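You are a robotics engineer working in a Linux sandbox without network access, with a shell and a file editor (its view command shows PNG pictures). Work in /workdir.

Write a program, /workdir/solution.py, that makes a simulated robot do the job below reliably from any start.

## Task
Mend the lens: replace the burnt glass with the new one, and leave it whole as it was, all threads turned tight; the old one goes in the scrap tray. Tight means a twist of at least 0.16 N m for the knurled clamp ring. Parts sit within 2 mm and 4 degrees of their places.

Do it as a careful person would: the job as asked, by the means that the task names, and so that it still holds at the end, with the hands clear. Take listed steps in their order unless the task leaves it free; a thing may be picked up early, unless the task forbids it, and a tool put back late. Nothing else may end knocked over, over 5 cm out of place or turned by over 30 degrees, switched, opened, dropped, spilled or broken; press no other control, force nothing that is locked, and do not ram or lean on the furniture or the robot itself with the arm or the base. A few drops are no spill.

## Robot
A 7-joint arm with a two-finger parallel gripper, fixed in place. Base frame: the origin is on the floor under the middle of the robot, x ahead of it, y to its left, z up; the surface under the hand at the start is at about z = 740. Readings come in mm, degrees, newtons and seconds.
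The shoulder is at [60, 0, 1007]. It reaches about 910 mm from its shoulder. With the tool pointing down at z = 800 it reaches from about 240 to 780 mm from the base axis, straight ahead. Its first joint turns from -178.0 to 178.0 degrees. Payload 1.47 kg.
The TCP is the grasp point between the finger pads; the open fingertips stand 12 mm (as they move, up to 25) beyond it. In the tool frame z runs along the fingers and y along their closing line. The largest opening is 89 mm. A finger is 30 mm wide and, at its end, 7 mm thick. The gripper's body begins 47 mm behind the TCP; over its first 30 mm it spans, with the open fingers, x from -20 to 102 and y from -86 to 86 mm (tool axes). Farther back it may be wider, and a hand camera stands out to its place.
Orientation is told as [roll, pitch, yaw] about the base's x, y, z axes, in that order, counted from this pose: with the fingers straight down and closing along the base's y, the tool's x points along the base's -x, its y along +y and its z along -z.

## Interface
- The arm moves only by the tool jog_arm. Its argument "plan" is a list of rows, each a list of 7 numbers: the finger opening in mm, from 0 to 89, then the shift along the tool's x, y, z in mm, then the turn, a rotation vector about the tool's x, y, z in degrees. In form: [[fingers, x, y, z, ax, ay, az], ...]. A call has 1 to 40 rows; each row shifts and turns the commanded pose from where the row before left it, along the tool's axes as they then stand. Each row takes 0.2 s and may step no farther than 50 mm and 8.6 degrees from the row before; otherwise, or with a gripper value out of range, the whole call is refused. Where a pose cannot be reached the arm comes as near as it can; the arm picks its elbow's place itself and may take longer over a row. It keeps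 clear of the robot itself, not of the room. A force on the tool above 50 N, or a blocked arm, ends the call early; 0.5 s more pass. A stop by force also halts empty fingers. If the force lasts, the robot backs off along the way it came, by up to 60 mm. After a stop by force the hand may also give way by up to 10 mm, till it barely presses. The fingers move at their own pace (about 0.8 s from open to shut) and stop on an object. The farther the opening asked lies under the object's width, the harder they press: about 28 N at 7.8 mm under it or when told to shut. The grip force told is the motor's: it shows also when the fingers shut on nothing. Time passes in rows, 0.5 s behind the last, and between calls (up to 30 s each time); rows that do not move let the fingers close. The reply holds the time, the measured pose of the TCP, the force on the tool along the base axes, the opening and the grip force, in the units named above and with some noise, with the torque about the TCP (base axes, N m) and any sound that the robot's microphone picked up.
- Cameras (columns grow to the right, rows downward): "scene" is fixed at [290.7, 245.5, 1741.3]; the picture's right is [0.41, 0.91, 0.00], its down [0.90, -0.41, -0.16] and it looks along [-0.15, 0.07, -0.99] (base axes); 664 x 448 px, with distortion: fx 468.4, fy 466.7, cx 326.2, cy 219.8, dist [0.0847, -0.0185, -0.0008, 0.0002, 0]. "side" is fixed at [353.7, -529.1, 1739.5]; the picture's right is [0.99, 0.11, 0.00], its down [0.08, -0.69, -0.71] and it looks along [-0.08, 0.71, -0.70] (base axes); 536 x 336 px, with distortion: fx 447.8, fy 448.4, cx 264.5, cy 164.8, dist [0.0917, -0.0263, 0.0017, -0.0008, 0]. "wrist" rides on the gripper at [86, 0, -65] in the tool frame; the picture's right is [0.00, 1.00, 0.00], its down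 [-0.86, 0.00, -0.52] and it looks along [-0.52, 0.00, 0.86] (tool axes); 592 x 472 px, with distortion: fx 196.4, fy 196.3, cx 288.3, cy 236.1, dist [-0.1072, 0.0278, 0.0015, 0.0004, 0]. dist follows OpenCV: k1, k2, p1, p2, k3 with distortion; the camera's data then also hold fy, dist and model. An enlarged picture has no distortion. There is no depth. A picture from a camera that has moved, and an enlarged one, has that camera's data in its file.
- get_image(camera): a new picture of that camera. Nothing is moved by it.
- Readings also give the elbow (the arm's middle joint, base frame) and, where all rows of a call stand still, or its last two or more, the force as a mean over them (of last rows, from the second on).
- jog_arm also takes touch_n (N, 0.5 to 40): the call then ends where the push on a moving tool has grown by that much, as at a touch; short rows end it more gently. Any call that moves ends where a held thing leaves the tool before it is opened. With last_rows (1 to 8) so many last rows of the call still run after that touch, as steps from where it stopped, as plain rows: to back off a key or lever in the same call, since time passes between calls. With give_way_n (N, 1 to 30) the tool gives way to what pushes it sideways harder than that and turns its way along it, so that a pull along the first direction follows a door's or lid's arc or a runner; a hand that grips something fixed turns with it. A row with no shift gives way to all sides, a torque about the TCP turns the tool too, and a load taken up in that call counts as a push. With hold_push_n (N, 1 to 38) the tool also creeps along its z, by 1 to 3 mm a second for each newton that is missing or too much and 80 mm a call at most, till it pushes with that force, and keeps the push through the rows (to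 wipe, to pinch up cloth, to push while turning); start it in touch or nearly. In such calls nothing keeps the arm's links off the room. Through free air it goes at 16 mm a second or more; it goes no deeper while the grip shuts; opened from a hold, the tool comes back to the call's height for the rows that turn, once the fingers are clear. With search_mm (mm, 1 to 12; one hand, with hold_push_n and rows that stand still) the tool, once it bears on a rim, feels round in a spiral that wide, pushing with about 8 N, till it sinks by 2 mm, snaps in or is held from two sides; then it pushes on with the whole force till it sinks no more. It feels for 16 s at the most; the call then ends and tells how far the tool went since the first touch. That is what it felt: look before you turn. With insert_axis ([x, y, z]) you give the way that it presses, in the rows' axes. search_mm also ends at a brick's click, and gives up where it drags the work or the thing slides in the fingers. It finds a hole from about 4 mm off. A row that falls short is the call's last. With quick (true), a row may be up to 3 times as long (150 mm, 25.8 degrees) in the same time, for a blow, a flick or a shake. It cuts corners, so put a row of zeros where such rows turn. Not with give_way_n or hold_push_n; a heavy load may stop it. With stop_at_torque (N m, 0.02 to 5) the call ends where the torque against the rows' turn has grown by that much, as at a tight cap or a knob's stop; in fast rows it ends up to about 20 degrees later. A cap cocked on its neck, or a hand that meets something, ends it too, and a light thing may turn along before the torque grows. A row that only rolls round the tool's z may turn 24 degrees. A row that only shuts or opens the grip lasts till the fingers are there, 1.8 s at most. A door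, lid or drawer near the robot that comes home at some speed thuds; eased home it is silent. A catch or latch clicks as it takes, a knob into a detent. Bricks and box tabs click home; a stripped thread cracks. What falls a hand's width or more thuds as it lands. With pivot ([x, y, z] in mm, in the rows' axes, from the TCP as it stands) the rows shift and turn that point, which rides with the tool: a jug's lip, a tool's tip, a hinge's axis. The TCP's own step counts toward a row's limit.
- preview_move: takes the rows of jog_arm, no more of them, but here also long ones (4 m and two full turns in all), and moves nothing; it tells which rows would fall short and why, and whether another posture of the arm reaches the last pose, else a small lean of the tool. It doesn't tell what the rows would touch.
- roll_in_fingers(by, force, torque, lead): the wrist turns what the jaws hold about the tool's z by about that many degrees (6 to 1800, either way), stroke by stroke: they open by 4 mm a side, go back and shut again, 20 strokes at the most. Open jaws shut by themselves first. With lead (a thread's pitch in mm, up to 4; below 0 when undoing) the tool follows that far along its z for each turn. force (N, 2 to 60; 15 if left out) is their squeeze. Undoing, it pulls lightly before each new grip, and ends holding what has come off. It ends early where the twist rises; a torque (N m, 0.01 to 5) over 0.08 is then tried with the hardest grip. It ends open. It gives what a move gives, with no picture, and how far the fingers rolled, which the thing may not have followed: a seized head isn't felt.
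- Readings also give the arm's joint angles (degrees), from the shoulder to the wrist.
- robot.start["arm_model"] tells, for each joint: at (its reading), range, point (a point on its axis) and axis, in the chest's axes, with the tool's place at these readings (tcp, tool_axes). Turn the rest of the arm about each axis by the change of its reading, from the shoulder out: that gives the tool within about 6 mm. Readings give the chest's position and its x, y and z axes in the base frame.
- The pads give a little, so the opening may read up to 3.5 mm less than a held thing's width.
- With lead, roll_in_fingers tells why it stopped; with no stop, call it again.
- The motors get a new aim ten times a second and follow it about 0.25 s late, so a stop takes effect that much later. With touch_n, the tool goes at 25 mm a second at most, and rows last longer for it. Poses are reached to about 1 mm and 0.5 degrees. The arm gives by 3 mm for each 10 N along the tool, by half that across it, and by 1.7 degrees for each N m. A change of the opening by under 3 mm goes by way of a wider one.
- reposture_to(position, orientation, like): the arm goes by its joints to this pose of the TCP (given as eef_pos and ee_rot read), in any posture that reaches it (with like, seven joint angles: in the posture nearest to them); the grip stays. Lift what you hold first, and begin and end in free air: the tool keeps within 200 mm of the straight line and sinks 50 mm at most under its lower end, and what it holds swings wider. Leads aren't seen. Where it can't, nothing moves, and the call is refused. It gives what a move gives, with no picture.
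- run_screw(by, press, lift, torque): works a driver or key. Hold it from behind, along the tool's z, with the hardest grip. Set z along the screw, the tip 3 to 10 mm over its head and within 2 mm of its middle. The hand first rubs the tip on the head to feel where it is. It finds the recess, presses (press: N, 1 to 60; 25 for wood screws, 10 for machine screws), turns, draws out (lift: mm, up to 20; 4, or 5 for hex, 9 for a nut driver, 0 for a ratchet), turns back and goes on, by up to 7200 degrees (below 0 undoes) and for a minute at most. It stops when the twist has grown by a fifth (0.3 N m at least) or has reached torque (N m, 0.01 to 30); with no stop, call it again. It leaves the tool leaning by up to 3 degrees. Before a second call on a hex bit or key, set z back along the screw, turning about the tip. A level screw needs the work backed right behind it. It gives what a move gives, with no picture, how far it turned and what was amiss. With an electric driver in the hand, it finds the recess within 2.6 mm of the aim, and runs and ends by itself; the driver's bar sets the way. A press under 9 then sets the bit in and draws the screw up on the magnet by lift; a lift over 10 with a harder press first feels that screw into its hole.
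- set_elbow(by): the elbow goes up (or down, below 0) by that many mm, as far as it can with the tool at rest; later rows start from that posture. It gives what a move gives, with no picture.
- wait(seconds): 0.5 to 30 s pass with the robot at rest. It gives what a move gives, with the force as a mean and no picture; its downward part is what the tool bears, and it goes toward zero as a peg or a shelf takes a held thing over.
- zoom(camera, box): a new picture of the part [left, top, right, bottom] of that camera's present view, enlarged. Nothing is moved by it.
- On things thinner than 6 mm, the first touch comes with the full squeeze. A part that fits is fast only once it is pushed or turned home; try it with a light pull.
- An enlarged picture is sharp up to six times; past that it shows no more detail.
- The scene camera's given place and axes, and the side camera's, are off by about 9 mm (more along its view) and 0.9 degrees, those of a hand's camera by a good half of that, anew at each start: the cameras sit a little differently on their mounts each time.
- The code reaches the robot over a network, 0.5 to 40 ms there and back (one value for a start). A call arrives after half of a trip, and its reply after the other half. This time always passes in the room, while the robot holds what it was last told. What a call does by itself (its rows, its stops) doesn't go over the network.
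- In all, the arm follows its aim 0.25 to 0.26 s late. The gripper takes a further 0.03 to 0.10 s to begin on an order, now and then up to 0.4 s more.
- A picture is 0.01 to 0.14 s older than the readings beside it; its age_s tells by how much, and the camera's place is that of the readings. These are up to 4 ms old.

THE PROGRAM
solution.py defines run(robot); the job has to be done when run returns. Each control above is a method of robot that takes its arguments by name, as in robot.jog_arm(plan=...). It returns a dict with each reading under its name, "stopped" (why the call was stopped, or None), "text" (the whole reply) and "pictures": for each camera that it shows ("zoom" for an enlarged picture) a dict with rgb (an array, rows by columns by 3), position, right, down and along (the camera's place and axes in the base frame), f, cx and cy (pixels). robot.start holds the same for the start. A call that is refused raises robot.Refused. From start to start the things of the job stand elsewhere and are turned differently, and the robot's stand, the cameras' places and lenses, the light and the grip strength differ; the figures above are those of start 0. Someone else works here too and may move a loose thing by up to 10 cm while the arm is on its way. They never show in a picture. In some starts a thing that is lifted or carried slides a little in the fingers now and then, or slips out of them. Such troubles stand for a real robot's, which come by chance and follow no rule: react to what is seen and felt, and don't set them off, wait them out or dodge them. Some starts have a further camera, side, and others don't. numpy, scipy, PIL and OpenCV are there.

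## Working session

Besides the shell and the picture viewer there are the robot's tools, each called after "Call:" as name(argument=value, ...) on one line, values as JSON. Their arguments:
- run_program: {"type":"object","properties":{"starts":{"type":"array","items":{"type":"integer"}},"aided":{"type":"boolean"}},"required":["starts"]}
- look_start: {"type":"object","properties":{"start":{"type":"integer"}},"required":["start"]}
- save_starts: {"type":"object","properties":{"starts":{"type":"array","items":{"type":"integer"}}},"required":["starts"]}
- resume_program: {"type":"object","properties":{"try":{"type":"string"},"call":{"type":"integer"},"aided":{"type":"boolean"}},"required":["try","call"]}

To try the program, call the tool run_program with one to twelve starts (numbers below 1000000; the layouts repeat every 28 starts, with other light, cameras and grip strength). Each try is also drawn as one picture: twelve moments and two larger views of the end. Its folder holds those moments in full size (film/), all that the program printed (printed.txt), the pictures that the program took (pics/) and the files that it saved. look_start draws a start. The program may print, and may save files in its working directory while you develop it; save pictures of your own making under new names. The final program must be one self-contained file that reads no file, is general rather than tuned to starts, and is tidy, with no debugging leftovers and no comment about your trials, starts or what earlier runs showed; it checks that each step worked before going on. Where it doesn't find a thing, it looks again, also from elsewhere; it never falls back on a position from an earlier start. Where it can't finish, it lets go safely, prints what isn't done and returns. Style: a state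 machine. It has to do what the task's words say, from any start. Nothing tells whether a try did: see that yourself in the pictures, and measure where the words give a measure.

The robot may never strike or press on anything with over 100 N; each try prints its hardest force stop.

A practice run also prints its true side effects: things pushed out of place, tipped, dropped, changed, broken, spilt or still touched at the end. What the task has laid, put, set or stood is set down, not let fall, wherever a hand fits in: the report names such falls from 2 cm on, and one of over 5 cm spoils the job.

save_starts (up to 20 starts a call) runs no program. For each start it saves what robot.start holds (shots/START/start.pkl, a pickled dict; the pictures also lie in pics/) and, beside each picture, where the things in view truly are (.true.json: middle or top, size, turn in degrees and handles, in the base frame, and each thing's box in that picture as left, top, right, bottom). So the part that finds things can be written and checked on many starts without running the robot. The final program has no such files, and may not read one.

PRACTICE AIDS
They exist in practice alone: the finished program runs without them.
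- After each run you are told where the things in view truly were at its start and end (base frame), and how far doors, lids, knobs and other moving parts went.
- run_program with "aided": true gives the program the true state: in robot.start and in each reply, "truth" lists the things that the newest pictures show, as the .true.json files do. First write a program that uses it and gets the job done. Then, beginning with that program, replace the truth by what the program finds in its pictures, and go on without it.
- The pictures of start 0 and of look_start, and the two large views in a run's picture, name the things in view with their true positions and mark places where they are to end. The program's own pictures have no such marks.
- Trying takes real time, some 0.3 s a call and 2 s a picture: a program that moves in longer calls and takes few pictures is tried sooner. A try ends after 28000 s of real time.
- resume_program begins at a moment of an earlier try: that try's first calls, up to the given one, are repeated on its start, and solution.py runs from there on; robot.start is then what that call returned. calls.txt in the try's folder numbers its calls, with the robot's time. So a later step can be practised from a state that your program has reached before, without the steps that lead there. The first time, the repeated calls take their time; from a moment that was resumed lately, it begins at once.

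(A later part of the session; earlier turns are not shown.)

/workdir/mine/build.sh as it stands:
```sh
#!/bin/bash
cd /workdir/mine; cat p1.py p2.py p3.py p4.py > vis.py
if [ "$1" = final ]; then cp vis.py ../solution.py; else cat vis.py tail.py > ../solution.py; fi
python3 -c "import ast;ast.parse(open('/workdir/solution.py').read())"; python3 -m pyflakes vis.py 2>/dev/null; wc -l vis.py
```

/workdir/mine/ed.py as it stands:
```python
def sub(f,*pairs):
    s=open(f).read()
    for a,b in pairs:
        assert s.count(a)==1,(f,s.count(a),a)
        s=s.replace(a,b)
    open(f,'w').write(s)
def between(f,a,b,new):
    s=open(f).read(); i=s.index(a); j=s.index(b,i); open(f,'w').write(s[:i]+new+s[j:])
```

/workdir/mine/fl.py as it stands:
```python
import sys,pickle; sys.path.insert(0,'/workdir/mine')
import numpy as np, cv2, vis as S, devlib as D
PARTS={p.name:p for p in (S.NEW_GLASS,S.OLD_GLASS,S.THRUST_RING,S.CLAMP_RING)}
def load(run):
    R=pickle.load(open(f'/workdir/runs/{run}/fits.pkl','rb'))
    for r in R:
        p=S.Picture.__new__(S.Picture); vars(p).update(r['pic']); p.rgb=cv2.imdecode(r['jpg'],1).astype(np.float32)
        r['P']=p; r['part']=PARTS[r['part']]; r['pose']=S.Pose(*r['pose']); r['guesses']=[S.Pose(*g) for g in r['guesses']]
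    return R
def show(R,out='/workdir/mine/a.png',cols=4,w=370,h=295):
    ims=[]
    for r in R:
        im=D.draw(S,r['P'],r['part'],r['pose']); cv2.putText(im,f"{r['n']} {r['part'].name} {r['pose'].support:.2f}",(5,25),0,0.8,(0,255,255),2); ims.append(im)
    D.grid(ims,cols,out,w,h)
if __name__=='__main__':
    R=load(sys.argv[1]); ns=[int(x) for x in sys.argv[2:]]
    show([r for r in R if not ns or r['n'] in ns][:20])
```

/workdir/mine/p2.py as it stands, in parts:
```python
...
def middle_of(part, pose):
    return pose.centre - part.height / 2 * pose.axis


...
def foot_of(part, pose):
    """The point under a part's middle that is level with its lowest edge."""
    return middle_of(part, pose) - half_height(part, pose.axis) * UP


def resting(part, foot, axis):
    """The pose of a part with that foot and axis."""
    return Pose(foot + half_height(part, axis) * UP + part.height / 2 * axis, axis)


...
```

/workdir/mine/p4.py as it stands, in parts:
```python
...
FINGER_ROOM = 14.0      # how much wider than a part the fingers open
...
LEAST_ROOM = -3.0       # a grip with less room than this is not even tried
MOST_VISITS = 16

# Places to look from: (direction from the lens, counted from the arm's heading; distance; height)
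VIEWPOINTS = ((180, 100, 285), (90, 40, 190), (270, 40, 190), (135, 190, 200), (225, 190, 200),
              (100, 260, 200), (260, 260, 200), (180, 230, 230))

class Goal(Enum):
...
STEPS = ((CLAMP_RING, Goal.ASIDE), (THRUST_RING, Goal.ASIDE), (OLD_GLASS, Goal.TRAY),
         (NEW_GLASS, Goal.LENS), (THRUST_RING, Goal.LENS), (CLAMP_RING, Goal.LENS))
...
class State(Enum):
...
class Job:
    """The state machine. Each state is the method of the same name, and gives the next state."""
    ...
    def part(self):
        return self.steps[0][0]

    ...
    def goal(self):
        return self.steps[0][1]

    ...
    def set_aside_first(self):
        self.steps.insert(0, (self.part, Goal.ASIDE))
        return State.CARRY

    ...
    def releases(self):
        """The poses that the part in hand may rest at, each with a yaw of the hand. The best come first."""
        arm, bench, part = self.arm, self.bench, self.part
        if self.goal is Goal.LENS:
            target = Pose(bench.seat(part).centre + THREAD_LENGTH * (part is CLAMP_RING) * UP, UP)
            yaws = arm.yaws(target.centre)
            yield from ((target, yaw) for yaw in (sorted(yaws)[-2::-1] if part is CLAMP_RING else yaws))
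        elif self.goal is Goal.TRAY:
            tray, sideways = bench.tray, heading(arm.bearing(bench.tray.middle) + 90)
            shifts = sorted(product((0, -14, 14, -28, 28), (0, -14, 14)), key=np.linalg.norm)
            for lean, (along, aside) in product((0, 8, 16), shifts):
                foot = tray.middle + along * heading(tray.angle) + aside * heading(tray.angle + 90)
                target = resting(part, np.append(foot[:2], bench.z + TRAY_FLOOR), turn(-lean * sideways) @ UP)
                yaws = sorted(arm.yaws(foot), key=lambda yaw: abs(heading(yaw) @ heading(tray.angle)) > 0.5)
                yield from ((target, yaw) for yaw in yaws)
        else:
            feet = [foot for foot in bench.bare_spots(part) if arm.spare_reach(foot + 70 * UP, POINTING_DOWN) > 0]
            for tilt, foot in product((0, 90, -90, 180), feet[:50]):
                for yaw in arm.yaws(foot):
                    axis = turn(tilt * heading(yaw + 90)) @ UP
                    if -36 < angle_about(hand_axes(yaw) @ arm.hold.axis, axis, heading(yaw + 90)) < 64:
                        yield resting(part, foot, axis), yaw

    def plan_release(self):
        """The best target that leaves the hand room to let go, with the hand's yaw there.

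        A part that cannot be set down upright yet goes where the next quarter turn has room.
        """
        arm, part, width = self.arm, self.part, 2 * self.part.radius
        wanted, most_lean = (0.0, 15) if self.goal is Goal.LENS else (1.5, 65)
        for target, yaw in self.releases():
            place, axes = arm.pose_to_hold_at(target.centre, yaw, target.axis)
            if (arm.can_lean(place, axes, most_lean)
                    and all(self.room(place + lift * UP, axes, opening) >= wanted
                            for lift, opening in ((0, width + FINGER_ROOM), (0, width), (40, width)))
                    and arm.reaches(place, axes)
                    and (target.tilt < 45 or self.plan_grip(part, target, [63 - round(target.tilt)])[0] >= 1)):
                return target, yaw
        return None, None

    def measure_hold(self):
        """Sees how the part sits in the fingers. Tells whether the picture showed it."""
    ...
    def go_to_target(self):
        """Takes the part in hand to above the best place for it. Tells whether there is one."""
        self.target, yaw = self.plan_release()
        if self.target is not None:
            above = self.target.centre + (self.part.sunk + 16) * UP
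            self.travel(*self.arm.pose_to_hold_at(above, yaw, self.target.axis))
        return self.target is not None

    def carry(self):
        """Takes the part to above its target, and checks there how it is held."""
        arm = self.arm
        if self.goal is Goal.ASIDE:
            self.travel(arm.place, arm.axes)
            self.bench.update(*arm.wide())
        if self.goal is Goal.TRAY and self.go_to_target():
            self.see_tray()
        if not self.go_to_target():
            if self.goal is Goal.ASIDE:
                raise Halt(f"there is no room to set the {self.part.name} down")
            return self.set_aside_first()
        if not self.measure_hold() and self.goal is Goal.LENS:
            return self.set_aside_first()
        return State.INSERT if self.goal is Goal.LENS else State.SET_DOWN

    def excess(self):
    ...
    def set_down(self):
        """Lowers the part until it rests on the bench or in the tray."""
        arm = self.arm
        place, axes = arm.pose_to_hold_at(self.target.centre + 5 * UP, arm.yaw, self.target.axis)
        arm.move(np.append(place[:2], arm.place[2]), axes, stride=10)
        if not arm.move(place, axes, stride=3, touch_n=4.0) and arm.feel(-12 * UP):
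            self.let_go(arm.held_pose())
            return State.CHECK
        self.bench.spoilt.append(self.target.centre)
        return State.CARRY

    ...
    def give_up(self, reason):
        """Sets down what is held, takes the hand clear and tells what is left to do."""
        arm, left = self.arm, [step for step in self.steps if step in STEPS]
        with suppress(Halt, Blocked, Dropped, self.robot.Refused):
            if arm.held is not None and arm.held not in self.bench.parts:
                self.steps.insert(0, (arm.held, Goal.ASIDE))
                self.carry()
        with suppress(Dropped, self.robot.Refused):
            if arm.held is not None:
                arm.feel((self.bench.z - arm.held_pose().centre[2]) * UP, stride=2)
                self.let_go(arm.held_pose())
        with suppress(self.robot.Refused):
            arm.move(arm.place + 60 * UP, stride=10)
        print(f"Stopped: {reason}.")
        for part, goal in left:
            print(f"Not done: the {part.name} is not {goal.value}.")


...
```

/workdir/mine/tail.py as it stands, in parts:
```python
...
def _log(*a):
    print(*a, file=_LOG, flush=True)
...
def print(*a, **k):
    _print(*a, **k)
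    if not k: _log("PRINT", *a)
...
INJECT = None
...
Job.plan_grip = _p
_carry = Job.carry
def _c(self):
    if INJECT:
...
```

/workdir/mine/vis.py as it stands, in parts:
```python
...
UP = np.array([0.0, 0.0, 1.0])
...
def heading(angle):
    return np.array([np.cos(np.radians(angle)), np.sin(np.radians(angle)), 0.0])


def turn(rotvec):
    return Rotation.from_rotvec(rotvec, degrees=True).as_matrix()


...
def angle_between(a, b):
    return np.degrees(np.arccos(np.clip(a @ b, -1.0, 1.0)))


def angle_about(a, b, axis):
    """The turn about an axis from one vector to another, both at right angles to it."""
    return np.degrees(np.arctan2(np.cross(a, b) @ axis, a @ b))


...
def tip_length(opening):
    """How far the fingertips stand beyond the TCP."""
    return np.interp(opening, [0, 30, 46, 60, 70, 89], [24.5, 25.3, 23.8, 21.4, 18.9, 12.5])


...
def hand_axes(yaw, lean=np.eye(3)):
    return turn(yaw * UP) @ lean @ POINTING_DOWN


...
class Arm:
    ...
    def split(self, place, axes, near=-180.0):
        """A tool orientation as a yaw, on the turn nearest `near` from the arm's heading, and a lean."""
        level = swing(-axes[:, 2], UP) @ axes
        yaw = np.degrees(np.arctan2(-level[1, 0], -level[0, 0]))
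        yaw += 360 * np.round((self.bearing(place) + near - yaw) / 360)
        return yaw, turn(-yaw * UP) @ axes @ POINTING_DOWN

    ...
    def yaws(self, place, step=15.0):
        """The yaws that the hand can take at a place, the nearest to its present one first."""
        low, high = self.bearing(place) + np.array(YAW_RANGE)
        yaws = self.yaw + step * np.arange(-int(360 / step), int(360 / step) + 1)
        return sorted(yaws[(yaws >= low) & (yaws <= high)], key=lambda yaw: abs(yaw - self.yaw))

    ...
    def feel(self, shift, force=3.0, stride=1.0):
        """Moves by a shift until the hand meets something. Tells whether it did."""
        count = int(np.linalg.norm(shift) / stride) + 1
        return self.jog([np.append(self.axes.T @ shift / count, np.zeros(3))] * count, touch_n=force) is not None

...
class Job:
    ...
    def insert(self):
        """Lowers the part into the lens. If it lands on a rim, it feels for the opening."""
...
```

```bash
cd /workdir; grep -n "STATE approach thrust ring LENS" runs/028_start146/log.txt; awk '/STATE approach thrust ring LENS/{f=1} f' runs/028_start146/log.txt | cut -c1-260 | head -90
```

```text
226:STATE approach thrust ring LENS cpu 17
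STATE approach thrust ring LENS cpu 17
  148 jog_ {'rows': 16, 'g': 60.0, 'd': [-147.3, -108.3, 65.2, 0.4, -0.3, -0.0]} t278.5 p[254.8, 550.3, 809.4] r[0.0, -0.3, -144.2] F[0.5, -0.7, 0.5] Mz0.02 w60.4 g0.1 j7 36.6 
  149 zoom {'camera': 'wrist', 'box': [213, 197, 351, 307]}
    FIT thrust ring top [253.22 549.4  754.69] tilt 0.1 sup 0.91 like True dguess [ 0.   0.2 -0.1] cpu 0.1 err [0.2 0.4 0.2] ttilt 0
STATE grasp thrust ring LENS cpu 17
  150 jog_ {'touch_n': 4.0, 'rows': 7, 'g': 60.0, 'd': [-1.6, -0.2, 25.8, -0.0, 0.3, -0.0]} t280.5 p[252.6, 549.4, 782.0] r[0.0, 0.1, -144.2] F[-0.1, 0.1, 0.4] Mz-0.03 w60.4 g0.2 j7 37.2 
  151 jog_ {'touch_n': 4.0, 'rows': 3, 'g': 60.0, 'd': [0.6, 0.4, 11.4, -0.0, -0.1, -0.0]} t281.6 p[252.8, 549.5, 771.6] r[0.0, 0.1, -144.2] F[0.3, 0.0, 0.4] Mz0.0 w60.4 g0.0 j7 37.3 
  152 jog_ {'rows': 1, 'g': 60.0, 'd': [0.4, 0.3, 1.0, -0.0, -0.1, -0.0]} t282.4 p[253.5, 549.0, 770.2] r[0.0, 0.1, -144.2] F[-0.5, -0.8, 0.6] Mz-0.02 w60.4 g0.0 j7 37.2 
  153 jog_ {'rows': 4, 'g': 0.0, 'd': [0.0, 0.0, 0.0, 0.0, 0.0, 0.0]} t284.1 p[253.7, 548.9, 770.4] r[0.0, 0.1, -144.2] F[0.06, -0.13, 0.03] Mz0.01 w45.2 g28.0 j7 37.2 
  154 jog_ {'touch_n': 7.0, 'rows': 9, 'g': 0.0, 'd': [0.0, 0.0, -8.0, 0.0, 0.0, 0.0]} t286.4 p[253.7, 548.8, 778.8] r[0.0, 0.1, -144.2] F[-0.2, -0.9, -0.1] Mz0.01 w45.2 g27.1 j7 37.2 
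      TRUTH green thrust ring [254.0, 549.0, 748.0] -> [254.0, 549.0, 756.0] tilt 0 yaw -45.0
STATE carry thrust ring LENS cpu 17
  155 jog_ {'rows': 19, 'g': 0.0, 'd': [146.7, 107.2, -88.3, -0.0, -0.0, 0.0]} t290.8 p[436.7, 547.7, 865.8] r[0.0, 0.1, -144.2] F[0.33, 0.06, -0.29] Mz-0.03 w45.2 g26.5 j7 20.9 
      TRUTH green thrust ring [254.0, 549.0, 756.0] -> [437.0, 548.0, 849.0] tilt 0 yaw -43.0
  156 zoom {'camera': 'wrist', 'box': [187, 213, 373, 361]}
    FIT thrust ring top [436.82 547.93 856.65] tilt 0.2 sup 0.77 like True dguess [ 0.5 -0.3  6.5] cpu 0.2 err [-0.2 -0.1  0.2] ttilt 0
    BENCH ('plate', ([435.0, 548.0], 43.5)) ('card', ([530.0, 707.0], 48.0)) ('tray', ([671.0, 400.0], 120.0)) ('pad', ([301.0, 654.0], 45.0))
    HOLD [ 0.21 -0.12  9.15] [-0.002 -0.    -1.   ] target [434.8 548.1 830.8]
STATE insert thrust ring LENS cpu 18
  157 jog_ {'rows': 2, 'g': 0.0, 'd': [-1.5, -1.3, 18.4, 0.0, -0.2, 0.0]} t291.9 p[433.9, 547.7, 847.7] r[0.1, -0.3, -144.1] F[-1.0, -0.3, 0.3] Mz-0.01 w45.2 g26.6 j7 21.0 
      TRUTH green thrust ring [437.0, 548.0, 849.0] -> [434.0, 548.0, 831.0] tilt 1 yaw -43.0
  158 jog_ {'rows': 1, 'g': 0.0, 'd': [0.8, 0.3, 0.2, 0.1, 0.2, 0.1]} t292.7 p[434.3, 547.5, 847.6] r[0.1, -0.3, -144.2] F[0.7, 0.2, -0.3] Mz0.01 w45.2 g26.9 j7 21.0 
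  159 jog_ {'rows': 1, 'g': 0.0, 'd': [0.6, -0.1, 0.2, 0.1, 0.2, 0.0]} t293.4 p[434.3, 547.2, 847.3] r[-0.5, 0.0, -144.2] F[-0.4, -0.1, -0.3] Mz-0.02 w45.2 g26.3 j7 20.8 
  160 jog_ {'rows': 1, 'g': 0.0, 'd': [0.8, -0.3, -0.1, -0.5, -0.1, 0.0]} t294.1 p[435.2, 548.6, 847.7] r[0.1, -0.4, -144.2] F[0.4, 0.0, 0.2] Mz0.0 w45.2 g27.0 j7 21.0 
      TRUTH green thrust ring [434.0, 547.0, 830.0] -> [435.0, 549.0, 831.0] tilt 1 yaw -43.0
  161 jog_ {'rows': 1, 'g': 0.0, 'd': [-0.8, 0.3, 0.3, 0.1, 0.3, 0.0]} t294.8 p[435.5, 546.9, 847.8] r[0.0, 0.1, -144.2] F[-0.1, 0.4, 0.5] Mz0.01 w45.2 g26.4 j7 21.0 
      TRUTH green thrust ring [435.0, 549.0, 831.0] -> [435.0, 547.0, 831.0] tilt 0 yaw -43.0
  162 jog_ {'rows': 1, 'g': 0.0, 'd': [-0.0, -1.3, 0.4, 0.0, -0.2, 0.0]} t295.6 p[434.6, 549.5, 846.6] r[0.0, 0.1, -144.2] F[-0.5, 0.5, 0.0] Mz0.02 w45.2 g26.6 j7 21.2 
      TRUTH green thrust ring [435.0, 547.0, 831.0] -> [434.0, 549.0, 830.0] tilt 0 yaw -43.0
  163 jog_ {'touch_n': 4.0, 'rows': 13, 'g': 0.0, 'd': [-0.0, -0.0, 12.5, 0.0, 0.0, 0.0]} t297.6 p[434.4, 548.7, 844.1] r[0.0, 0.1, -144.2] F[-0.3, 0.2, -1.2] Mz0.0 w45.2 g26.8 j7 21.2 stopped in row 7: the force on the tool changed by as much as was asked; th
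      TRUTH green thrust ring [434.0, 549.0, 830.0] -> [434.0, 549.0, 827.0] tilt 0 yaw -43.0
  164 jog_ {'hold_push_n': 8.0, 'search_mm': 2.5, 'rows': 3, 'g': 0.0, 'd': [0.0, 0.0, 0.0, 0.0, 0.0, 0.0]} t304.9 p[434.6, 547.0, 842.7] r[-0.5, 1.2, -144.5] F[0.83, -0.8, 7.15] Mz0.0 w45.2 g27.9 j7 21.5 the tool went since the first touch: [-0.2, -1.7, -1.3]
      TRUTH green thrust ring [434.0, 549.0, 827.0] -> [435.0, 547.0, 826.0] tilt 1 yaw -44.0
STATE carry thrust ring LENS cpu 18
    BENCH ('plate', ([435.0, 548.0], 43.5)) ('card', ([530.0, 707.0], 48.0)) ('tray', ([671.0, 400.0], 120.0)) ('pad', ([301.0, 654.0], 45.0))
    HOLD [ 0.21 -0.12  9.15] [-0.002 -0.    -1.   ] target None
STATE carry thrust ring ASIDE cpu 18
  165 jog_ {'rows': 4, 'g': 0.0, 'd': [0.2, -0.1, -11.7, -0.0, -0.0, 0.0]} t306.3 p[434.8, 547.6, 854.2] r[-0.5, 1.3, -144.5] F[-0.23, -0.36, 0.01] Mz0.02 w45.2 g27.3 j7 21.5 
      TRUTH new glass [434.0, 547.0, 814.0] -> [435.0, 548.0, 825.0] tilt 1 yaw 70.0
      TRUTH green thrust ring [435.0, 547.0, 826.0] -> [435.0, 548.0, 837.0] tilt 1 yaw -44.0
  166 get_image {'camera': 'wrist'}
STATE carry thrust ring ASIDE cpu 25
  167 jog_ {'rows': 4, 'g': 0.0, 'd': [0.1, -0.0, -3.0, -0.0, 0.0, 0.0]} t314.3 p[434.6, 547.4, 857.0] r[-0.5, 1.3, -144.5] F[-0.07, -0.09, -0.5] Mz0.06 w45.2 g27.3 j7 21.4 
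      TRUTH new glass [435.0, 548.0, 825.0] -> [435.0, 548.0, 828.0] tilt 1 yaw 70.0
      TRUTH green thrust ring [435.0, 548.0, 837.0] -> [435.0, 548.0, 840.0] tilt 1 yaw -44.0
  168 get_image {'camera': 'wrist'}
  169 jog_ {'touch_n': 3.0, 'rows': 40, 'g': 0.0, 'd': [-1.8, 0.7, 78.6, 0.0, 0.0, 0.0]} t323.0 p[434.8, 548.3, 842.4] r[-0.5, 1.3, -144.5] F[-1.4, -0.4, 0.5] Mz-0.01 w45.2 g27.4 j7 21.6 stopped in row 10: the force on the tool changed by as much as was asked;
      TRUTH new glass [435.0, 548.0, 828.0] -> [435.0, 549.0, 814.0] tilt 1 yaw 70.0
      TRUTH green thrust ring [435.0, 548.0, 840.0] -> [435.0, 549.0, 826.0] tilt 1 yaw -44.0
  170 jog_ {'rows': 2, 'g': 60.0, 'd': [0.0, 0.0, 0.0, 0.0, 0.0, 0.0]} t324.1 p[434.1, 549.0, 842.5] r[-0.5, 1.3, -144.5] F[-0.43, 0.16, 0.08] Mz-0.05 w60.3 g0.0 j7 21.7 
      TRUTH green thrust ring [435.0, 549.0, 826.0] -> [435.0, 549.0, 824.0] tilt 0 yaw -43.0
  171 jog_ {'rows': 6, 'g': 60.0, 'd': [-0.0, -0.0, -38.0, -0.0, 0.0, 0.0]} t325.9 p[433.4, 547.5, 881.3] r[-0.5, 1.3, -144.5] F[0.3, 0.4, 0.0] Mz-0.03 w60.3 g0.0 j7 21.6 
  172 jog_ {'rows': 7, 'g': 60.0, 'd': [1.4, -0.5, -60.0, -0.0, 0.0, 0.0]} t327.8 p[434.1, 546.6, 940.8] r[-0.5, 1.2, -144.5] F[1.1, 0.3, -0.2] Mz0.0 w60.3 g0.1 j7 21.4 
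PRINT Stopped: there is no room to set the thrust ring down.
PRINT Not done: the thrust ring is not set aside.
PRINT Not done: the thrust ring is not fitted to the lens.
PRINT Not done: the clamp ring is not fitted to the lens.
```

View /workdir/runs/028_start146/film.png

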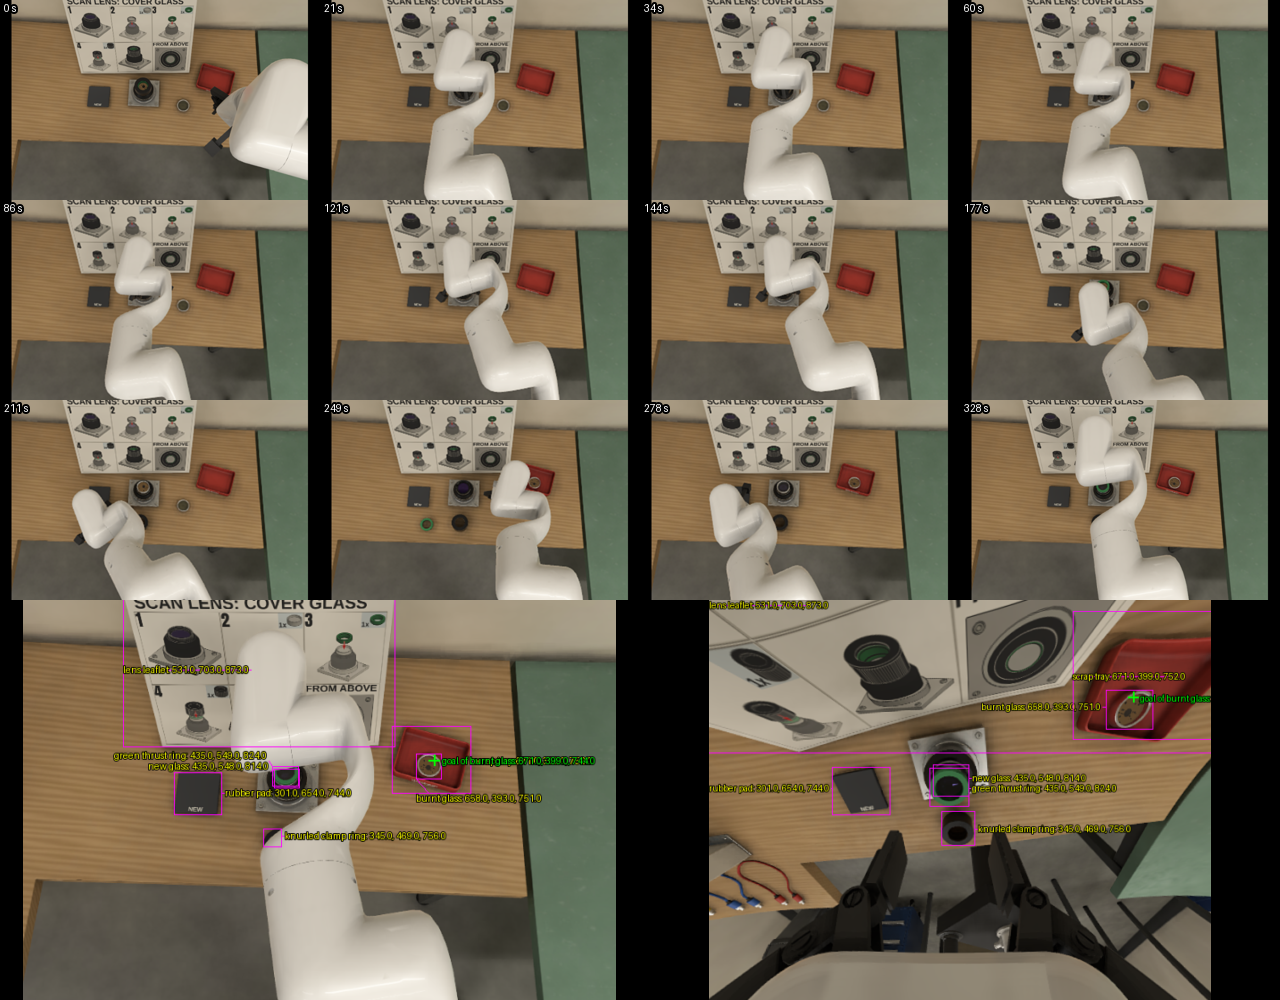

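```bash
cd /workdir; python3 - <<'E'
import sys,glob,os; sys.path.insert(0,'/workdir/mine')
import fl, vis as S, numpy as np
n=0
for d in sorted(glob.glob('/workdir/runs/0[12]*_*')):
    if not os.path.exists(d+'/fits.pkl'): continue
    run=os.path.basename(d)
    try: R=fl.load(run)
    except Exception as e: continue
    for r in R:
        if r.get('held') and r['reach']==10:
            n+=1
            g=r['guesses'][0]; p=r['pose']; pl,ax=r['tcp']
            dm=ax.T@(S.middle_of(r['part'],p)-S.middle_of(r['part'],g)); a=S.angle_between(g.axis,p.axis)
            T=r['truth']
            if np.linalg.norm(dm)>3 or a>4 or p.support<0.55:
                print(run,r['n'],r['part'].name,'sup',round(p.support,2),'dmid(tool)',dm.round(1),'ang',round(a,1),'tilt',round(p.tilt), 'err',T and np.round(S.middle_of(r['part'],p)-T['centre'],1), T and T.get('tilt'))
print(n)
E
```

```text
014_start57 70 clamp ring sup 0.84 dmid(tool) [-0.3 -0.1  6.1] ang 0.6 tilt 1 err [-0.3 -0.3 -0.3] 0
014_start60 82 clamp ring sup 0.84 dmid(tool) [0.2 0.1 4.7] ang 0.2 tilt 0 err [ 0.1  0.6 -0.2] 1
015_start65 157 thrust ring sup 0.55 dmid(tool) [ 0.3  0.1 -1.2] ang 14.9 tilt 15 err [ 0.3  1.6 -4. ] 164
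015_start65 220 thrust ring sup 0.48 dmid(tool) [ 2.3 -0.1 -6.7] ang 1.1 tilt 1 err [0.2 1.3 1.2] 180
015_start65 224 thrust ring sup 0.52 dmid(tool) [ 2.5 -0.1 -6.8] ang 1.1 tilt 1 err [-0.1  1.9  1.6] 179
017_start28 102 clamp ring sup 0.69 dmid(tool) [-1.3  0.4 -3. ] ang 1.1 tilt 179 err [ 0.8 -0.3  0.4] 179
017_start28 130 clamp ring sup 0.69 dmid(tool) [ 5.3 -0.1 -2.5] ang 1.6 tilt 88 err [-2.9  4.3 -0.2] 91
017_start33 114 clamp ring sup 0.69 dmid(tool) [-0.7  0.6 -3.1] ang 0.3 tilt 179 err [-0.   0.6  0.5] 180
017_start33 134 clamp ring sup 0.65 dmid(tool) [ 4.  -1.1 -2.1] ang 2.6 tilt 90 err [-2.7  3.1 -0.5] 90
020_start28 116 burnt glass sup 0.84 dmid(tool) [ 0.2 -0.   5.2] ang 0.5 tilt 0 err [-0.1  0.2 -0.3] 0
020_start28 224 thrust ring sup 0.7 dmid(tool) [ 1.8 -1.  -2.2] ang 0.8 tilt 1 err [3.1 0.1 1.7] 1
021_start30 82 clamp ring sup 0.88 dmid(tool) [-0.2 -0.   6.2] ang 0.2 tilt 0 err [ 0.2  0.4 -0.4] 0
022_start90 170 clamp ring sup 0.51 dmid(tool) [-0.7  0.  -0.3] ang 1.2 tilt 91 err [-0.1  0.1 -0.6] 93
022_start91 128 clamp ring sup 0.78 dmid(tool) [-4.2  0.2  4. ] ang 2.5 tilt 3 err [ 0.5 -1.2  0.7] 2
025_start95 202 new glass sup 0.85 dmid(tool) [-0.6  0.6  6.2] ang 0.8 tilt 90 err [ 0.2  0.3 -0.1] 92
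026_start112 82 clamp ring sup 0.85 dmid(tool) [-0.5 -0.1  4.6] ang 0.8 tilt 0 err [ 0.5  0.1 -0.1] 0
026_start118 167 clamp ring sup 0.82 dmid(tool) [-1.6 -0.3 -1.3] ang 5.3 tilt 6 err [ 0.6 -0.3 -0. ] 4
026_start119 75 clamp ring sup 0.84 dmid(tool) [0.6 0.2 7.1] ang 0.4 tilt 1 err [ 0.1  0.2 -0.7] 0
026_start120 123 burnt glass sup 0.59 dmid(tool) [-2.3 -0.4  2. ] ang 18.6 tilt 19 err [-0.1  0.8 -3. ] 25
026_start120 183 clamp ring sup 0.83 dmid(tool) [-0.9 -1.2 -2.2] ang 4.8 tilt 5 err [ 0.2 -0.4 -0.1] 4
028_start142 117 burnt glass sup 0.85 dmid(tool) [0.4 0.3 4.2] ang 1.2 tilt 1 err [ 0.1 -0.  -0.6] 1
028_start144 190 clamp ring sup 0.87 dmid(tool) [ 0.1 -0.1  5. ] ang 0.5 tilt 1 err [ 0.3 -0.1  0.2] 0
028_start146 156 thrust ring sup 0.77 dmid(tool) [ 0.3  0.6 -6.5] ang 0.2 tilt 0 err [-0.2 -0.1  0.2] 0
028_start147 176 clamp ring sup 0.83 dmid(tool) [-1.5  0.3 -1.6] ang 4.3 tilt 4 err [0.7 0.1 0.8] 4
511
```

```bash
cd /workdir; awk '/STATE approach new glass LENS/{f=1} f' runs/028_start145/log.txt | grep -E "STATE|FIT|TRUTH|HOLD|PRINT" | cut -c1-200 | head -60; echo; awk '/STATE approach thrust ring LENS/{f=1} f' runs/028_start144/log.txt | grep -E "STATE|FIT|TRUTH|HOLD|PRINT" | cut -c1-200 | head -30
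```

```text
STATE approach new glass LENS cpu 23
    FIT new glass top [440.39 400.62 760.66] tilt 16.9 sup 0.97 like True dguess [-1.6 -0.3  1.3] cpu 0.2 err [ 0.2 -0.2 -0.5] ttilt 17
STATE grasp new glass LENS cpu 24
      TRUTH new glass [438.0, 400.0, 754.0] -> [437.0, 401.0, 763.0] tilt 18 yaw 142.0
STATE carry new glass LENS cpu 24
    HOLD [ 0.71  0.33 15.3 ] [-0.172 -0.    -0.985] target None
STATE carry new glass ASIDE cpu 24
      TRUTH new glass [437.0, 401.0, 763.0] -> [435.0, 401.0, 795.0] tilt 18 yaw 142.0
      TRUTH new glass [435.0, 401.0, 795.0] -> [196.0, 396.0, 790.0] tilt 1 yaw 143.0
    FIT new glass top [195.77 395.45 797.34] tilt 0.7 sup 0.78 like True dguess [-0.8 -0.7  0. ] cpu 0.2 err [-0.3 -0.5 -0.2] ttilt 1
    HOLD [ 1.63 -0.11 15.11] [-0.177 -0.014 -0.984] target [194.1 396.6 755.1]
STATE set_down new glass ASIDE cpu 27
      TRUTH new glass [195.0, 396.0, 790.0] -> [194.0, 396.0, 753.0] tilt 0 yaw 143.0
      TRUTH new glass [194.0, 396.0, 753.0] -> [195.0, 397.0, 748.0] tilt 0 yaw 143.0
STATE check new glass ASIDE cpu 27
    FIT new glass top [194.25 396.69 754.73] tilt 0.4 sup 0.95 like True dguess [ 0.1  0.  -0.1] cpu 0.1 err [-0.7 -0.3  0.2] ttilt 0
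PRINT The new glass is set aside.
STATE approach new glass LENS cpu 27
    FIT new glass top [194.4  396.82 754.78] tilt 0.4 sup 0.93 like True dguess [ 0.4  0.2 -0.3] cpu 0.1 err [-0.6 -0.2  0.3] ttilt 0
STATE grasp new glass LENS cpu 27
      TRUTH new glass [194.0, 396.0, 748.0] -> [195.0, 396.0, 756.0] tilt 0 yaw 143.0
STATE carry new glass LENS cpu 27
      TRUTH new glass [195.0, 396.0, 756.0] -> [362.0, 407.0, 834.0] tilt 0 yaw 143.0
    FIT new glass top [361.78 406.85 841.53] tilt 0.4 sup 0.89 like True dguess [-0.2 -0.4 -0.4] cpu 0.2 err [-0.2 -0.1  0. ] ttilt 0
    HOLD [ 0.29 -0.03 15.67] [ 0.008  0.003 -1.   ] target [364.1 406.6 821.1]
STATE insert new glass LENS cpu 28
      TRUTH new glass [362.0, 407.0, 834.0] -> [364.0, 407.0, 821.0] tilt 0 yaw 143.0
      TRUTH new glass [364.0, 407.0, 821.0] -> [364.0, 407.0, 823.0] tilt 1 yaw 143.0
      TRUTH new glass [364.0, 407.0, 823.0] -> [364.0, 406.0, 820.0] tilt 1 yaw 143.0
      TRUTH new glass [364.0, 407.0, 821.0] -> [365.0, 406.0, 814.0] tilt 0 yaw 143.0
STATE check new glass LENS cpu 28
    FIT new glass top [363.83 406.27 820.83] tilt 0.3 sup 0.90 like True dguess [-0.2  0.1 -0. ] cpu 0.1 err [-0.1  0.3 -0.7] ttilt 0
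PRINT The new glass is fitted to the lens.
STATE approach thrust ring LENS cpu 28
    FIT thrust ring top [433.43 304.28 755.07] tilt 0.0 sup 0.97 like True dguess [ 0.1 -0.1 -0. ] cpu 0.1 err [-0.6  0.3  0.6] ttilt 0
STATE grasp thrust ring LENS cpu 28
      TRUTH green thrust ring [434.0, 304.0, 748.0] -> [434.0, 305.0, 757.0] tilt 0 yaw -45.0
STATE carry thrust ring LENS cpu 28
      TRUTH green thrust ring [434.0, 305.0, 757.0] -> [363.0, 405.0, 843.0] tilt 0 yaw -45.0
    FIT thrust ring top [362.48 405.1  850.35] tilt 0.1 sup 0.90 like True dguess [0.2 0.  0.2] cpu 0.2 err [-0.5  0.1 -0.1] ttilt 0
    HOLD [ 0.19 -0.03 15.25] [ 0.009  0.004 -1.   ] target [364.1 406.6 831.1]
STATE insert thrust ring LENS cpu 28
      TRUTH green thrust ring [363.0, 405.0, 843.0] -> [365.0, 407.0, 831.0] tilt 0 yaw -45.0
      TRUTH green thrust ring [365.0, 407.0, 831.0] -> [364.0, 407.0, 824.0] tilt 0 yaw -45.0
STATE check thrust ring LENS cpu 28
    FIT thrust ring top [364.06 406.48 831.37] tilt 0.2 sup 0.94 like True dguess [-0.1  0.2  0. ] cpu 0.1 err [ 0.  -0.5 -0.1] ttilt 0
PRINT The thrust ring is fitted to the lens.
STATE approach clamp ring LENS cpu 29
      TRUTH knurled clamp ring [283.0, 317.0, 756.0] -> [353.0, 275.0, 756.0] tilt 0 yaw 143.0
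    FIT clamp ring top [267.25 327.75 784.49] tilt 18.6 sup 0.04 like True dguess [-16.1  11.   12.4] cpu 0.1 err [-80.7  51.9  13.3] ttilt 0
    FIT clamp ring top [314.56 289.84 770.83] tilt 3.7 sup 0.18 like True dguess [ 31.2 -27.   -1.3] cpu 0.1 err [-38.8  15.8  -1.1] ttilt 0
    FIT clamp ring top [305.37 289.74 777.32] tilt 14.1 sup 0.23 like True dguess [ 22.  -27.1   5.2] cpu 0.3 err [-50.8  17.    5.8] ttilt 0
    FIT clamp ring top [308.82 296.31 746.15] tilt 166.3 sup 0.21 like True dguess [ 25.5 -20.5   6.1] cpu 0.4 err [-41.5  18.7   5.7] ttilt 0
    FIT clamp ring top [331.02 347.91 768.35] tilt 89.7 sup 0.10 like True dguess [31.7 31.1 -1.8] cpu 0.4 err [-33.5  61.8  12.3] ttilt 0
    FIT clamp ring top [325.01 356.15 782.56] tilt 33.7 sup 0.21 like True dguess [32.5 39.4 -1. ] cpu 0.5 err [-31.   72.8  13.2] ttilt 0
    FIT clamp ring top [288.03 310.04 758.96] tilt 148.8 sup 0.12 like True dguess [-4.5 -6.8  1.7] cpu 0.3 err [-58.4  30.1  16.6] ttilt 0
STATE search clamp ring ASIDE cpu 31
    FIT clamp ring top [354.02 274.7  771.17] tilt 0.4 sup 0.85 like True dguess [17.9 -7.9 -0.9] cpu 0.3 err [ 1.1 -0.3 -0.8] ttilt 0
STATE approach clamp ring ASIDE cpu 33
    FIT clamp ring top [353.23 275.2  771.71] tilt 0.4 sup 0.86 like True dguess [-0.2  0.3 -0.4] cpu 0.1 err [ 0.3  0.2 -0.3] ttilt 0

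STATE approach thrust ring LENS cpu 21
    FIT thrust ring top [178.83 352.86 754.65] tilt 0.3 sup 0.93 like True dguess [ 0.3 -0.1 -0.3] cpu 0.1 err [-0.2 -0.2  0.2] ttilt 0
STATE grasp thrust ring LENS cpu 21
      TRUTH green thrust ring [179.0, 353.0, 748.0] -> [179.0, 353.0, 755.0] tilt 0 yaw -45.0
STATE carry thrust ring LENS cpu 21
      TRUTH green thrust ring [179.0, 353.0, 755.0] -> [176.0, 352.0, 747.0] tilt 0 yaw -53.0
PRINT The thrust ring slipped out of the fingers.
STATE search thrust ring ASIDE cpu 21
    FIT thrust ring top [175.42 351.43 754.45] tilt 0.5 sup 0.90 like True dguess [ 1.4 -4.4 -0.5] cpu 0.2 err [-0.6 -0.6 -0. ] ttilt 0
STATE approach thrust ring ASIDE cpu 23
    FIT thrust ring top [175.64 351.9  754.68] tilt 0.4 sup 0.93 like True dguess [ 0.2  0.2 -0.3] cpu 0.1 err [-0.4 -0.1  0.2] ttilt 0
PRINT The thrust ring is set aside.
STATE approach new glass LENS cpu 23
    FIT new glass top [257.72 441.99 820.5 ] tilt 0.2 sup 0.91 like True dguess [-0.3  0.2 -0.5] cpu 0.1 err [-0.3 -0.  -1. ] ttilt 0
PRINT The new glass is fitted to the lens.
STATE approach thrust ring LENS cpu 23
    FIT thrust ring top [175.46 351.97 754.69] tilt 0.3 sup 0.93 like True dguess [-0.2 -0.1 -0.3] cpu 0.1 err [-0.6 -0.1  0.2] ttilt 0
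STATE grasp thrust ring LENS cpu 24
      TRUTH green thrust ring [175.0, 352.0, 748.0] -> [174.0, 351.0, 756.0] tilt 0 yaw -54.0
STATE carry thrust ring LENS cpu 24
      TRUTH green thrust ring [174.0, 351.0, 756.0] -> [258.0, 443.0, 845.0] tilt 1 yaw -53.0
    FIT thrust ring top [257.77 442.93 852.87] tilt 0.2 sup 0.83 like True dguess [-0.2 -0.2 -0.1] cpu 0.2 err [-0.2 -0.   0.4] ttilt 1
    HOLD [-0.35  0.1  15.63] [-0.005  0.001 -1.   ] target [258.1 441.8 831. ]
STATE insert thrust ring LENS cpu 24
      TRUTH green thrust ring [258.0, 443.0, 845.0] -> [258.0, 442.0, 831.0] tilt 1 yaw -53.0
      TRUTH green thrust ring [258.0, 442.0, 831.0] -> [258.0, 441.0, 824.0] tilt 0 yaw -53.0
STATE check thrust ring LENS cpu 24
    FIT thrust ring top [258.32 441.28 831.17] tilt 0.2 sup 0.88 like True dguess [-0.1 -0.1 -0. ] cpu 0.1 err [ 0.3  0.3 -0.3] ttilt 0
PRINT The thrust ring is fitted to the lens.
STATE approach clamp ring LENS cpu 24
```

```bash
cd /workdir/mine; python3 - <<'E'
from ed import sub
sub('p4.py',
('''            for tilt, foot in product((0, 90, -90, 180), feet[:50]):
                for yaw in arm.yaws(foot):
                    axis = turn(tilt * heading(yaw + 90)) @ UP
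                    if -36 < angle_about(hand_axes(yaw) @ arm.hold.axis, axis, heading(yaw + 90)) < 64:
                        yield resting(part, foot, axis), yaw
''','''            for (tilt, raised), foot in product(WAYS_TO_REST, feet[:50]):
                for yaw in arm.yaws(foot):
                    axis = turn(tilt * heading(yaw + 90)) @ UP
                    if -36 < angle_about(hand_axes(yaw) @ arm.hold.axis, axis, heading(yaw + 90)) < 64:
                        yield resting(part, foot + raised * UP, axis), yaw
'''),
('''MOST_VISITS = 16
''','''MOST_VISITS = 16

# Ways to set a part on the bench: (tilt; how much sooner than the part the fingertips may meet the bench)
WAYS_TO_REST = ((0, 0), (0, 4), (0, 9), (90, 0), (-90, 0), (180, 0))
'''),
('''        if not self.measure_hold() and self.goal is Goal.LENS:
            return self.set_aside_first()
        return State.INSERT if self.goal is Goal.LENS else State.SET_DOWN
''','''        measured = self.measure_hold()
        if self.goal is not Goal.LENS:
            return State.SET_DOWN
        return State.INSERT if measured and self.go_to_target() else self.set_aside_first()
'''),
('''        """Takes the part to above its target, and checks there how it is held."""''',
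 '''        """Takes the part to above its target and sees how it is held. It goes into the lens only if held well."""'''),
('''arm.feel(-12 * UP):''','''arm.feel(-18 * UP):'''),
('''        arm, left = self.arm, [step for step in self.steps if step in STEPS]
''','''        arm, left = self.arm, [step for step in STEPS if step in self.steps and step[1] is not Goal.ASIDE]
'''),
('''            print(f"Not done: the {part.name} is not {goal.value}.")''','''            print(f"Not done: the {part.name} is still to be {goal.value}.")'''),
)
sub('tail.py',
('''_carry = Job.carry
''','''_take = Job.take
def _t(self, part, pose, place, axes, opening):
    k = STEPS.index(self.steps[0]) if self.steps[0] in STEPS else -1
    if INJECT and k in INJECT.get("deep", []) and len(self.steps) == 6 - k and pose.tilt < 5:
        INJECT["deep"].remove(k); d = foot_of(part, pose)[2] + 1.2 + tip_length(46) - place[2]; _log("    INJECT deep", part.name, round(d, 1))
        ok = _take(self, part, pose, place + d * UP, axes, opening)
        if ok: self.arm.hold.centre[2] -= d
        return ok
    return _take(self, part, pose, place, axes, opening)
Job.take = _t
_carry = Job.carry
'''))
E
./build.sh; awk 'length>120{print FILENAME": "FNR}' p?.py; cat inj.sh
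```

```text
1548 vis.py
#!/bin/bash
# dev build with injected drops: inj.sh 'dict(steps=[1],pitch=(60,64),height=(50,80))'
cd /workdir/mine; ./build.sh; echo "INJECT = $1" >> ../solution.py
```

```bash
cd /workdir; python3 - <<'E'
import glob,re,numpy as np,collections
D=collections.defaultdict(list)
for f in sorted(glob.glob('runs/02[0-8]*/log.txt')+glob.glob('runs/01[45]*/log.txt')):
    st=None
    for l in open(f):
        if l.startswith('STATE'): st=l
        m=re.match(r'\s+HOLD \[(.*?)\] \[(.*?)\] target \[',l)
        if m and 'LENS' in st:
            h=np.array(m[1].split(),float); a=np.array(m[2].split(),float)
            D[' '.join(st.split()[2:4])].append((h[2],round(float(np.degrees(np.arccos(abs(a[2])))),1),f.split('/')[1]))
for k,v in D.items():
    v.sort(); print(k,len(v),np.median([x[0] for x in v]),v[:8])
E
```

```text
new glass 62 15.399999999999999 [(np.float64(14.29), 0.0, '027_start141'), (np.float64(14.45), 0.0, '015_start65'), (np.float64(14.55), 0.0, '020_start28'), (np.float64(14.56), 0.0, '015_start63'), (np.float64(14.63), 0.0, '026_start112'), (np.float64(14.67), 0.0, '014_start62'), (np.float64(14.68), 0.0, '028_start143'), (np.float64(14.78), 0.0, '022_start91')]
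thrust ring 62 15.785 [(np.float64(9.15), 0.0, '028_start146'), (np.float64(14.67), 0.0, '015_start85'), (np.float64(14.76), 0.0, '028_start142'), (np.float64(15.1), 0.0, '015_start66'), (np.float64(15.18), 0.0, '020_start35'), (np.float64(15.22), 0.0, '026_start114'), (np.float64(15.23), 0.0, '022_start89'), (np.float64(15.25), 0.0, '028_start145')]
clamp ring 59 0.19 [(np.float64(-1.17), 5.1, '026_start118'), (np.float64(-1.09), 4.4, '028_start147'), (np.float64(-0.89), 5.1, '026_start120'), (np.float64(-0.66), 0.0, '014_start62'), (np.float64(-0.52), 0.0, '020_start38'), (np.float64(-0.47), 0.0, '014_start57'), (np.float64(-0.34), 0.0, '014_start60'), (np.float64(-0.32), 0.0, '015_start65')]
```

```bash
cd /workdir/mine; python3 - <<'E'
from ed import sub
sub('p4.py',
('''        wanted, most_lean = (0.0, 15) if self.goal is Goal.LENS else (1.5, 65)
''','''        wanted, slack, most_lean = (0.0, 1.0, 15) if self.goal is Goal.LENS else (1.5, 0.0, 65)
'''),
('''                            for lift, opening in ((0, width + FINGER_ROOM), (0, width), (40, width)))''',
 '''                            for lift, opening in ((slack, width + FINGER_ROOM), (slack, width), (40, width)))'''))
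E
./build.sh; awk 'length>120{print FILENAME": "FNR}' p?.py
```

```text
1548 vis.py
```

Call:
run_program(starts=[146], aided=true)

```text
start 146: the program ran to its end; ended at 506 s after 284 calls; force stops 0; side effects: none; picture: runs/029_start146/film.png
truly, at the start (base frame, mm): new glass middle [509.0, 410.0, 747.0], turned 71.0 degrees; green thrust ring middle [435.0, 548.0, 824.0], turned -45.0 degrees; knurled clamp ring middle [435.0, 548.0, 819.0], turned -45.0 degrees; burnt glass middle [435.0, 548.0, 814.0], turned -45.0 degrees; lens scrap top [671.0, 399.0, 744.0], turned -60.0 degrees; scrap tray middle [671.0, 399.0, 752.0], turned -60.0 degrees
truly, at the end (base frame, mm): new glass middle [435.0, 549.0, 814.0], turned 71.0 degrees; green thrust ring middle [435.0, 548.0, 824.0], turned -44.0 degrees; knurled clamp ring middle [435.0, 548.0, 819.0], turned -112.0 degrees; burnt glass middle [672.0, 400.0, 751.0], turned -107.0 degrees; lens scrap top [671.0, 399.0, 744.0], turned -60.0 degrees; scrap tray middle [671.0, 399.0, 752.0], turned -60.0 degrees; lens leaflet middle [531.0, 703.0, 873.0], turned -42.0 degrees
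The clamp ring is set aside.
The thrust ring is set aside.
The burnt glass is laid in the scrap tray.
The new glass is fitted to the lens.
The thrust ring is set aside.
The new glass is fitted to the lens.
The thrust ring is fitted to the lens.
The clamp ring is fitted to the lens.
The lens is mended.
```

```bash
cd /workdir; awk '/STATE approach thrust ring LENS/{f=1} f' runs/029_start146/log.txt | grep -E "STATE|FIT|TRUTH|HOLD|PRINT" | cut -c1-200 | head -50; cd mine; ./inj.sh 'dict(steps=[],deep=[3,4])'
```

```text
STATE approach thrust ring LENS cpu 17
      TRUTH green thrust ring [264.0, 538.0, 747.0] -> [248.0, 605.0, 747.0] tilt 0 yaw -44.0
    FIT thrust ring top [255.9  530.57 754.46] tilt 0.3 sup 0.00 like False dguess [-7.7 -7.5 -0.3] cpu 0.1 err [  7.9 -74.4  -0. ] ttilt 0
    FIT thrust ring top [266.   504.42 761.77] tilt 3.2 sup 0.09 like False dguess [  2.4 -33.7   7. ] cpu 0.1 err [  18.2 -100.2    7.3] ttilt 0
    FIT thrust ring top [266.56 511.61 771.69] tilt 23.0 sup 0.12 like False dguess [  2.9 -26.5  16.9] cpu 0.3 err [ 21.3 -92.5  17.8] ttilt 0
    FIT thrust ring top [270.25 514.49 755.07] tilt 174.9 sup 0.09 like False dguess [  6.6 -23.6  15.3] cpu 0.3 err [ 22.2 -91.2  15.5] ttilt 0
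    FIT thrust ring top [262.81 498.96 764.5 ] tilt 90.9 sup 0.09 like False dguess [ -8.3 -39.1   1.7] cpu 0.3 err [ 18.4 -99.5  17.6] ttilt 0
    FIT thrust ring top [266.9  508.81 770.42] tilt 33.9 sup 0.13 like False dguess [ -1.  -29.3   5.1] cpu 0.3 err [ 23.  -95.5  17.2] ttilt 0
    FIT thrust ring top [263.83 509.42 750.47] tilt 151.2 sup 0.10 like False dguess [ -4.1 -28.7  -2.5] cpu 0.3 err [ 12.3 -96.5  10. ] ttilt 0
STATE search thrust ring ASIDE cpu 19
    FIT thrust ring top [248.25 605.23 752.69] tilt 0.9 sup 0.87 like True dguess [-2.6  1.1 -2.1] cpu 0.2 err [ 0.2  0.2 -1.8] ttilt 0
STATE approach thrust ring ASIDE cpu 20
    FIT thrust ring top [248.48 605.27 754.8 ] tilt 0.3 sup 0.91 like True dguess [-0.3  0.1 -0. ] cpu 0.1 err [0.5 0.2 0.3] ttilt 0
PRINT The thrust ring is set aside.
STATE approach new glass LENS cpu 20
    FIT new glass top [435.51 548.48 820.44] tilt 0.4 sup 0.88 like True dguess [ 0.7  0.4 -0.4] cpu 0.1 err [ 0.5  0.4 -1.1] ttilt 0
PRINT The new glass is fitted to the lens.
STATE approach thrust ring LENS cpu 21
    FIT thrust ring top [248.41 605.15 754.39] tilt 0.2 sup 0.91 like True dguess [-0.1 -0.1 -0.4] cpu 0.1 err [ 0.4  0.1 -0.1] ttilt 0
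STATE grasp thrust ring LENS cpu 21
      TRUTH green thrust ring [249.0, 605.0, 748.0] -> [249.0, 605.0, 756.0] tilt 0 yaw -44.0
STATE carry thrust ring LENS cpu 21
      TRUTH green thrust ring [249.0, 605.0, 756.0] -> [436.0, 548.0, 843.0] tilt 0 yaw -44.0
    FIT thrust ring top [436.02 547.76 850.64] tilt 0.7 sup 0.77 like True dguess [ 0.1 -0.2 -0.1] cpu 0.2 err [-0.1 -0.3 -0.9] ttilt 0
      TRUTH green thrust ring [436.0, 548.0, 844.0] -> [435.0, 547.0, 846.0] tilt 1 yaw -44.0
    HOLD [ 0.15 -0.15 16.66] [ 0.015  0.003 -1.   ] target [434.8 548.1 830.8]
STATE insert thrust ring LENS cpu 21
      TRUTH green thrust ring [435.0, 547.0, 846.0] -> [434.0, 548.0, 832.0] tilt 1 yaw -44.0
      TRUTH green thrust ring [435.0, 548.0, 831.0] -> [435.0, 550.0, 824.0] tilt 0 yaw -44.0
      TRUTH green thrust ring [435.0, 550.0, 824.0] -> [435.0, 548.0, 824.0] tilt 0 yaw -44.0
STATE check thrust ring LENS cpu 21
    FIT thrust ring top [435.1  548.33 831.06] tilt 0.0 sup 0.87 like True dguess [0.4 0.3 0.4] cpu 0.1 err [ 0.1  0.3 -0.4] ttilt 0
PRINT The thrust ring is fitted to the lens.
STATE approach clamp ring LENS cpu 21
    FIT clamp ring top [352.99 457.91 771.67] tilt 0.8 sup 0.70 like True dguess [-0.3 -0.8 -0.1] cpu 0.3 err [ 0.   0.1 -0.3] ttilt 0
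    FIT clamp ring top [353.23 458.54 770.32] tilt 4.2 sup 0.57 like True dguess [-0.1 -0.1 -1.5] cpu 0.4 err [ 0.7  1.6 -1.6] ttilt 0
    FIT clamp ring top [353.16 458.47 771.58] tilt 0.7 sup 0.63 like True dguess [-0.1 -0.2 -0.2] cpu 0.6 err [ 0.1  0.3 -0.4] ttilt 0
    FIT clamp ring top [353.16 458.68 740.23] tilt 179.4 sup 0.39 like True dguess [-0.1 -0.   0.4] cpu 0.3 err [0.1 0.5 0.2] ttilt 0
    FIT clamp ring top [351.19 455.73 766.31] tilt 89.1 sup 0.31 like True dguess [-18.1  -2.9  -3.5] cpu 0.3 err [ -5.6 -17.8  10.1] ttilt 0
    FIT clamp ring top [355.64 473.64 782.56] tilt 37.6 sup 0.35 like True dguess [-6.8 15.  -0.7] cpu 0.2 err [ 3.9  6.  13.9] ttilt 0
    FIT clamp ring top [353.75 454.03 765.09] tilt 118.0 sup 0.25 like True dguess [-8.7 -4.7  8.1] cpu 0.3 err [ 3.2  9.9 16.6] ttilt 0
STATE grasp clamp ring LENS cpu 24
      TRUTH knurled clamp ring [353.0, 459.0, 756.0] -> [354.0, 458.0, 763.0] tilt 0 yaw 139.0
STATE carry clamp ring LENS cpu 24
      TRUTH knurled clamp ring [354.0, 458.0, 763.0] -> [433.0, 549.0, 869.0] tilt 0 yaw -116.0
    FIT clamp ring top [432.84 549.06 884.32] tilt 1.0 sup 0.85 like True dguess [-0.7 -0.8  0.3] cpu 0.3 err [ 0.1  0.1 -0.7] ttilt 0
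    HOLD [-0.12 -0.25 -0.12] [ 0.018 -0.008 -1.   ] target [434.8 548.1 839.8]
STATE insert clamp ring LENS cpu 24
      TRUTH knurled clamp ring [434.0, 548.0, 868.0] -> [436.0, 548.0, 849.0] tilt 0 yaw -115.0
      TRUTH knurled clamp ring [436.0, 548.0, 849.0] -> [434.0, 550.0, 850.0] tilt 1 yaw -115.0
1548 vis.py
```

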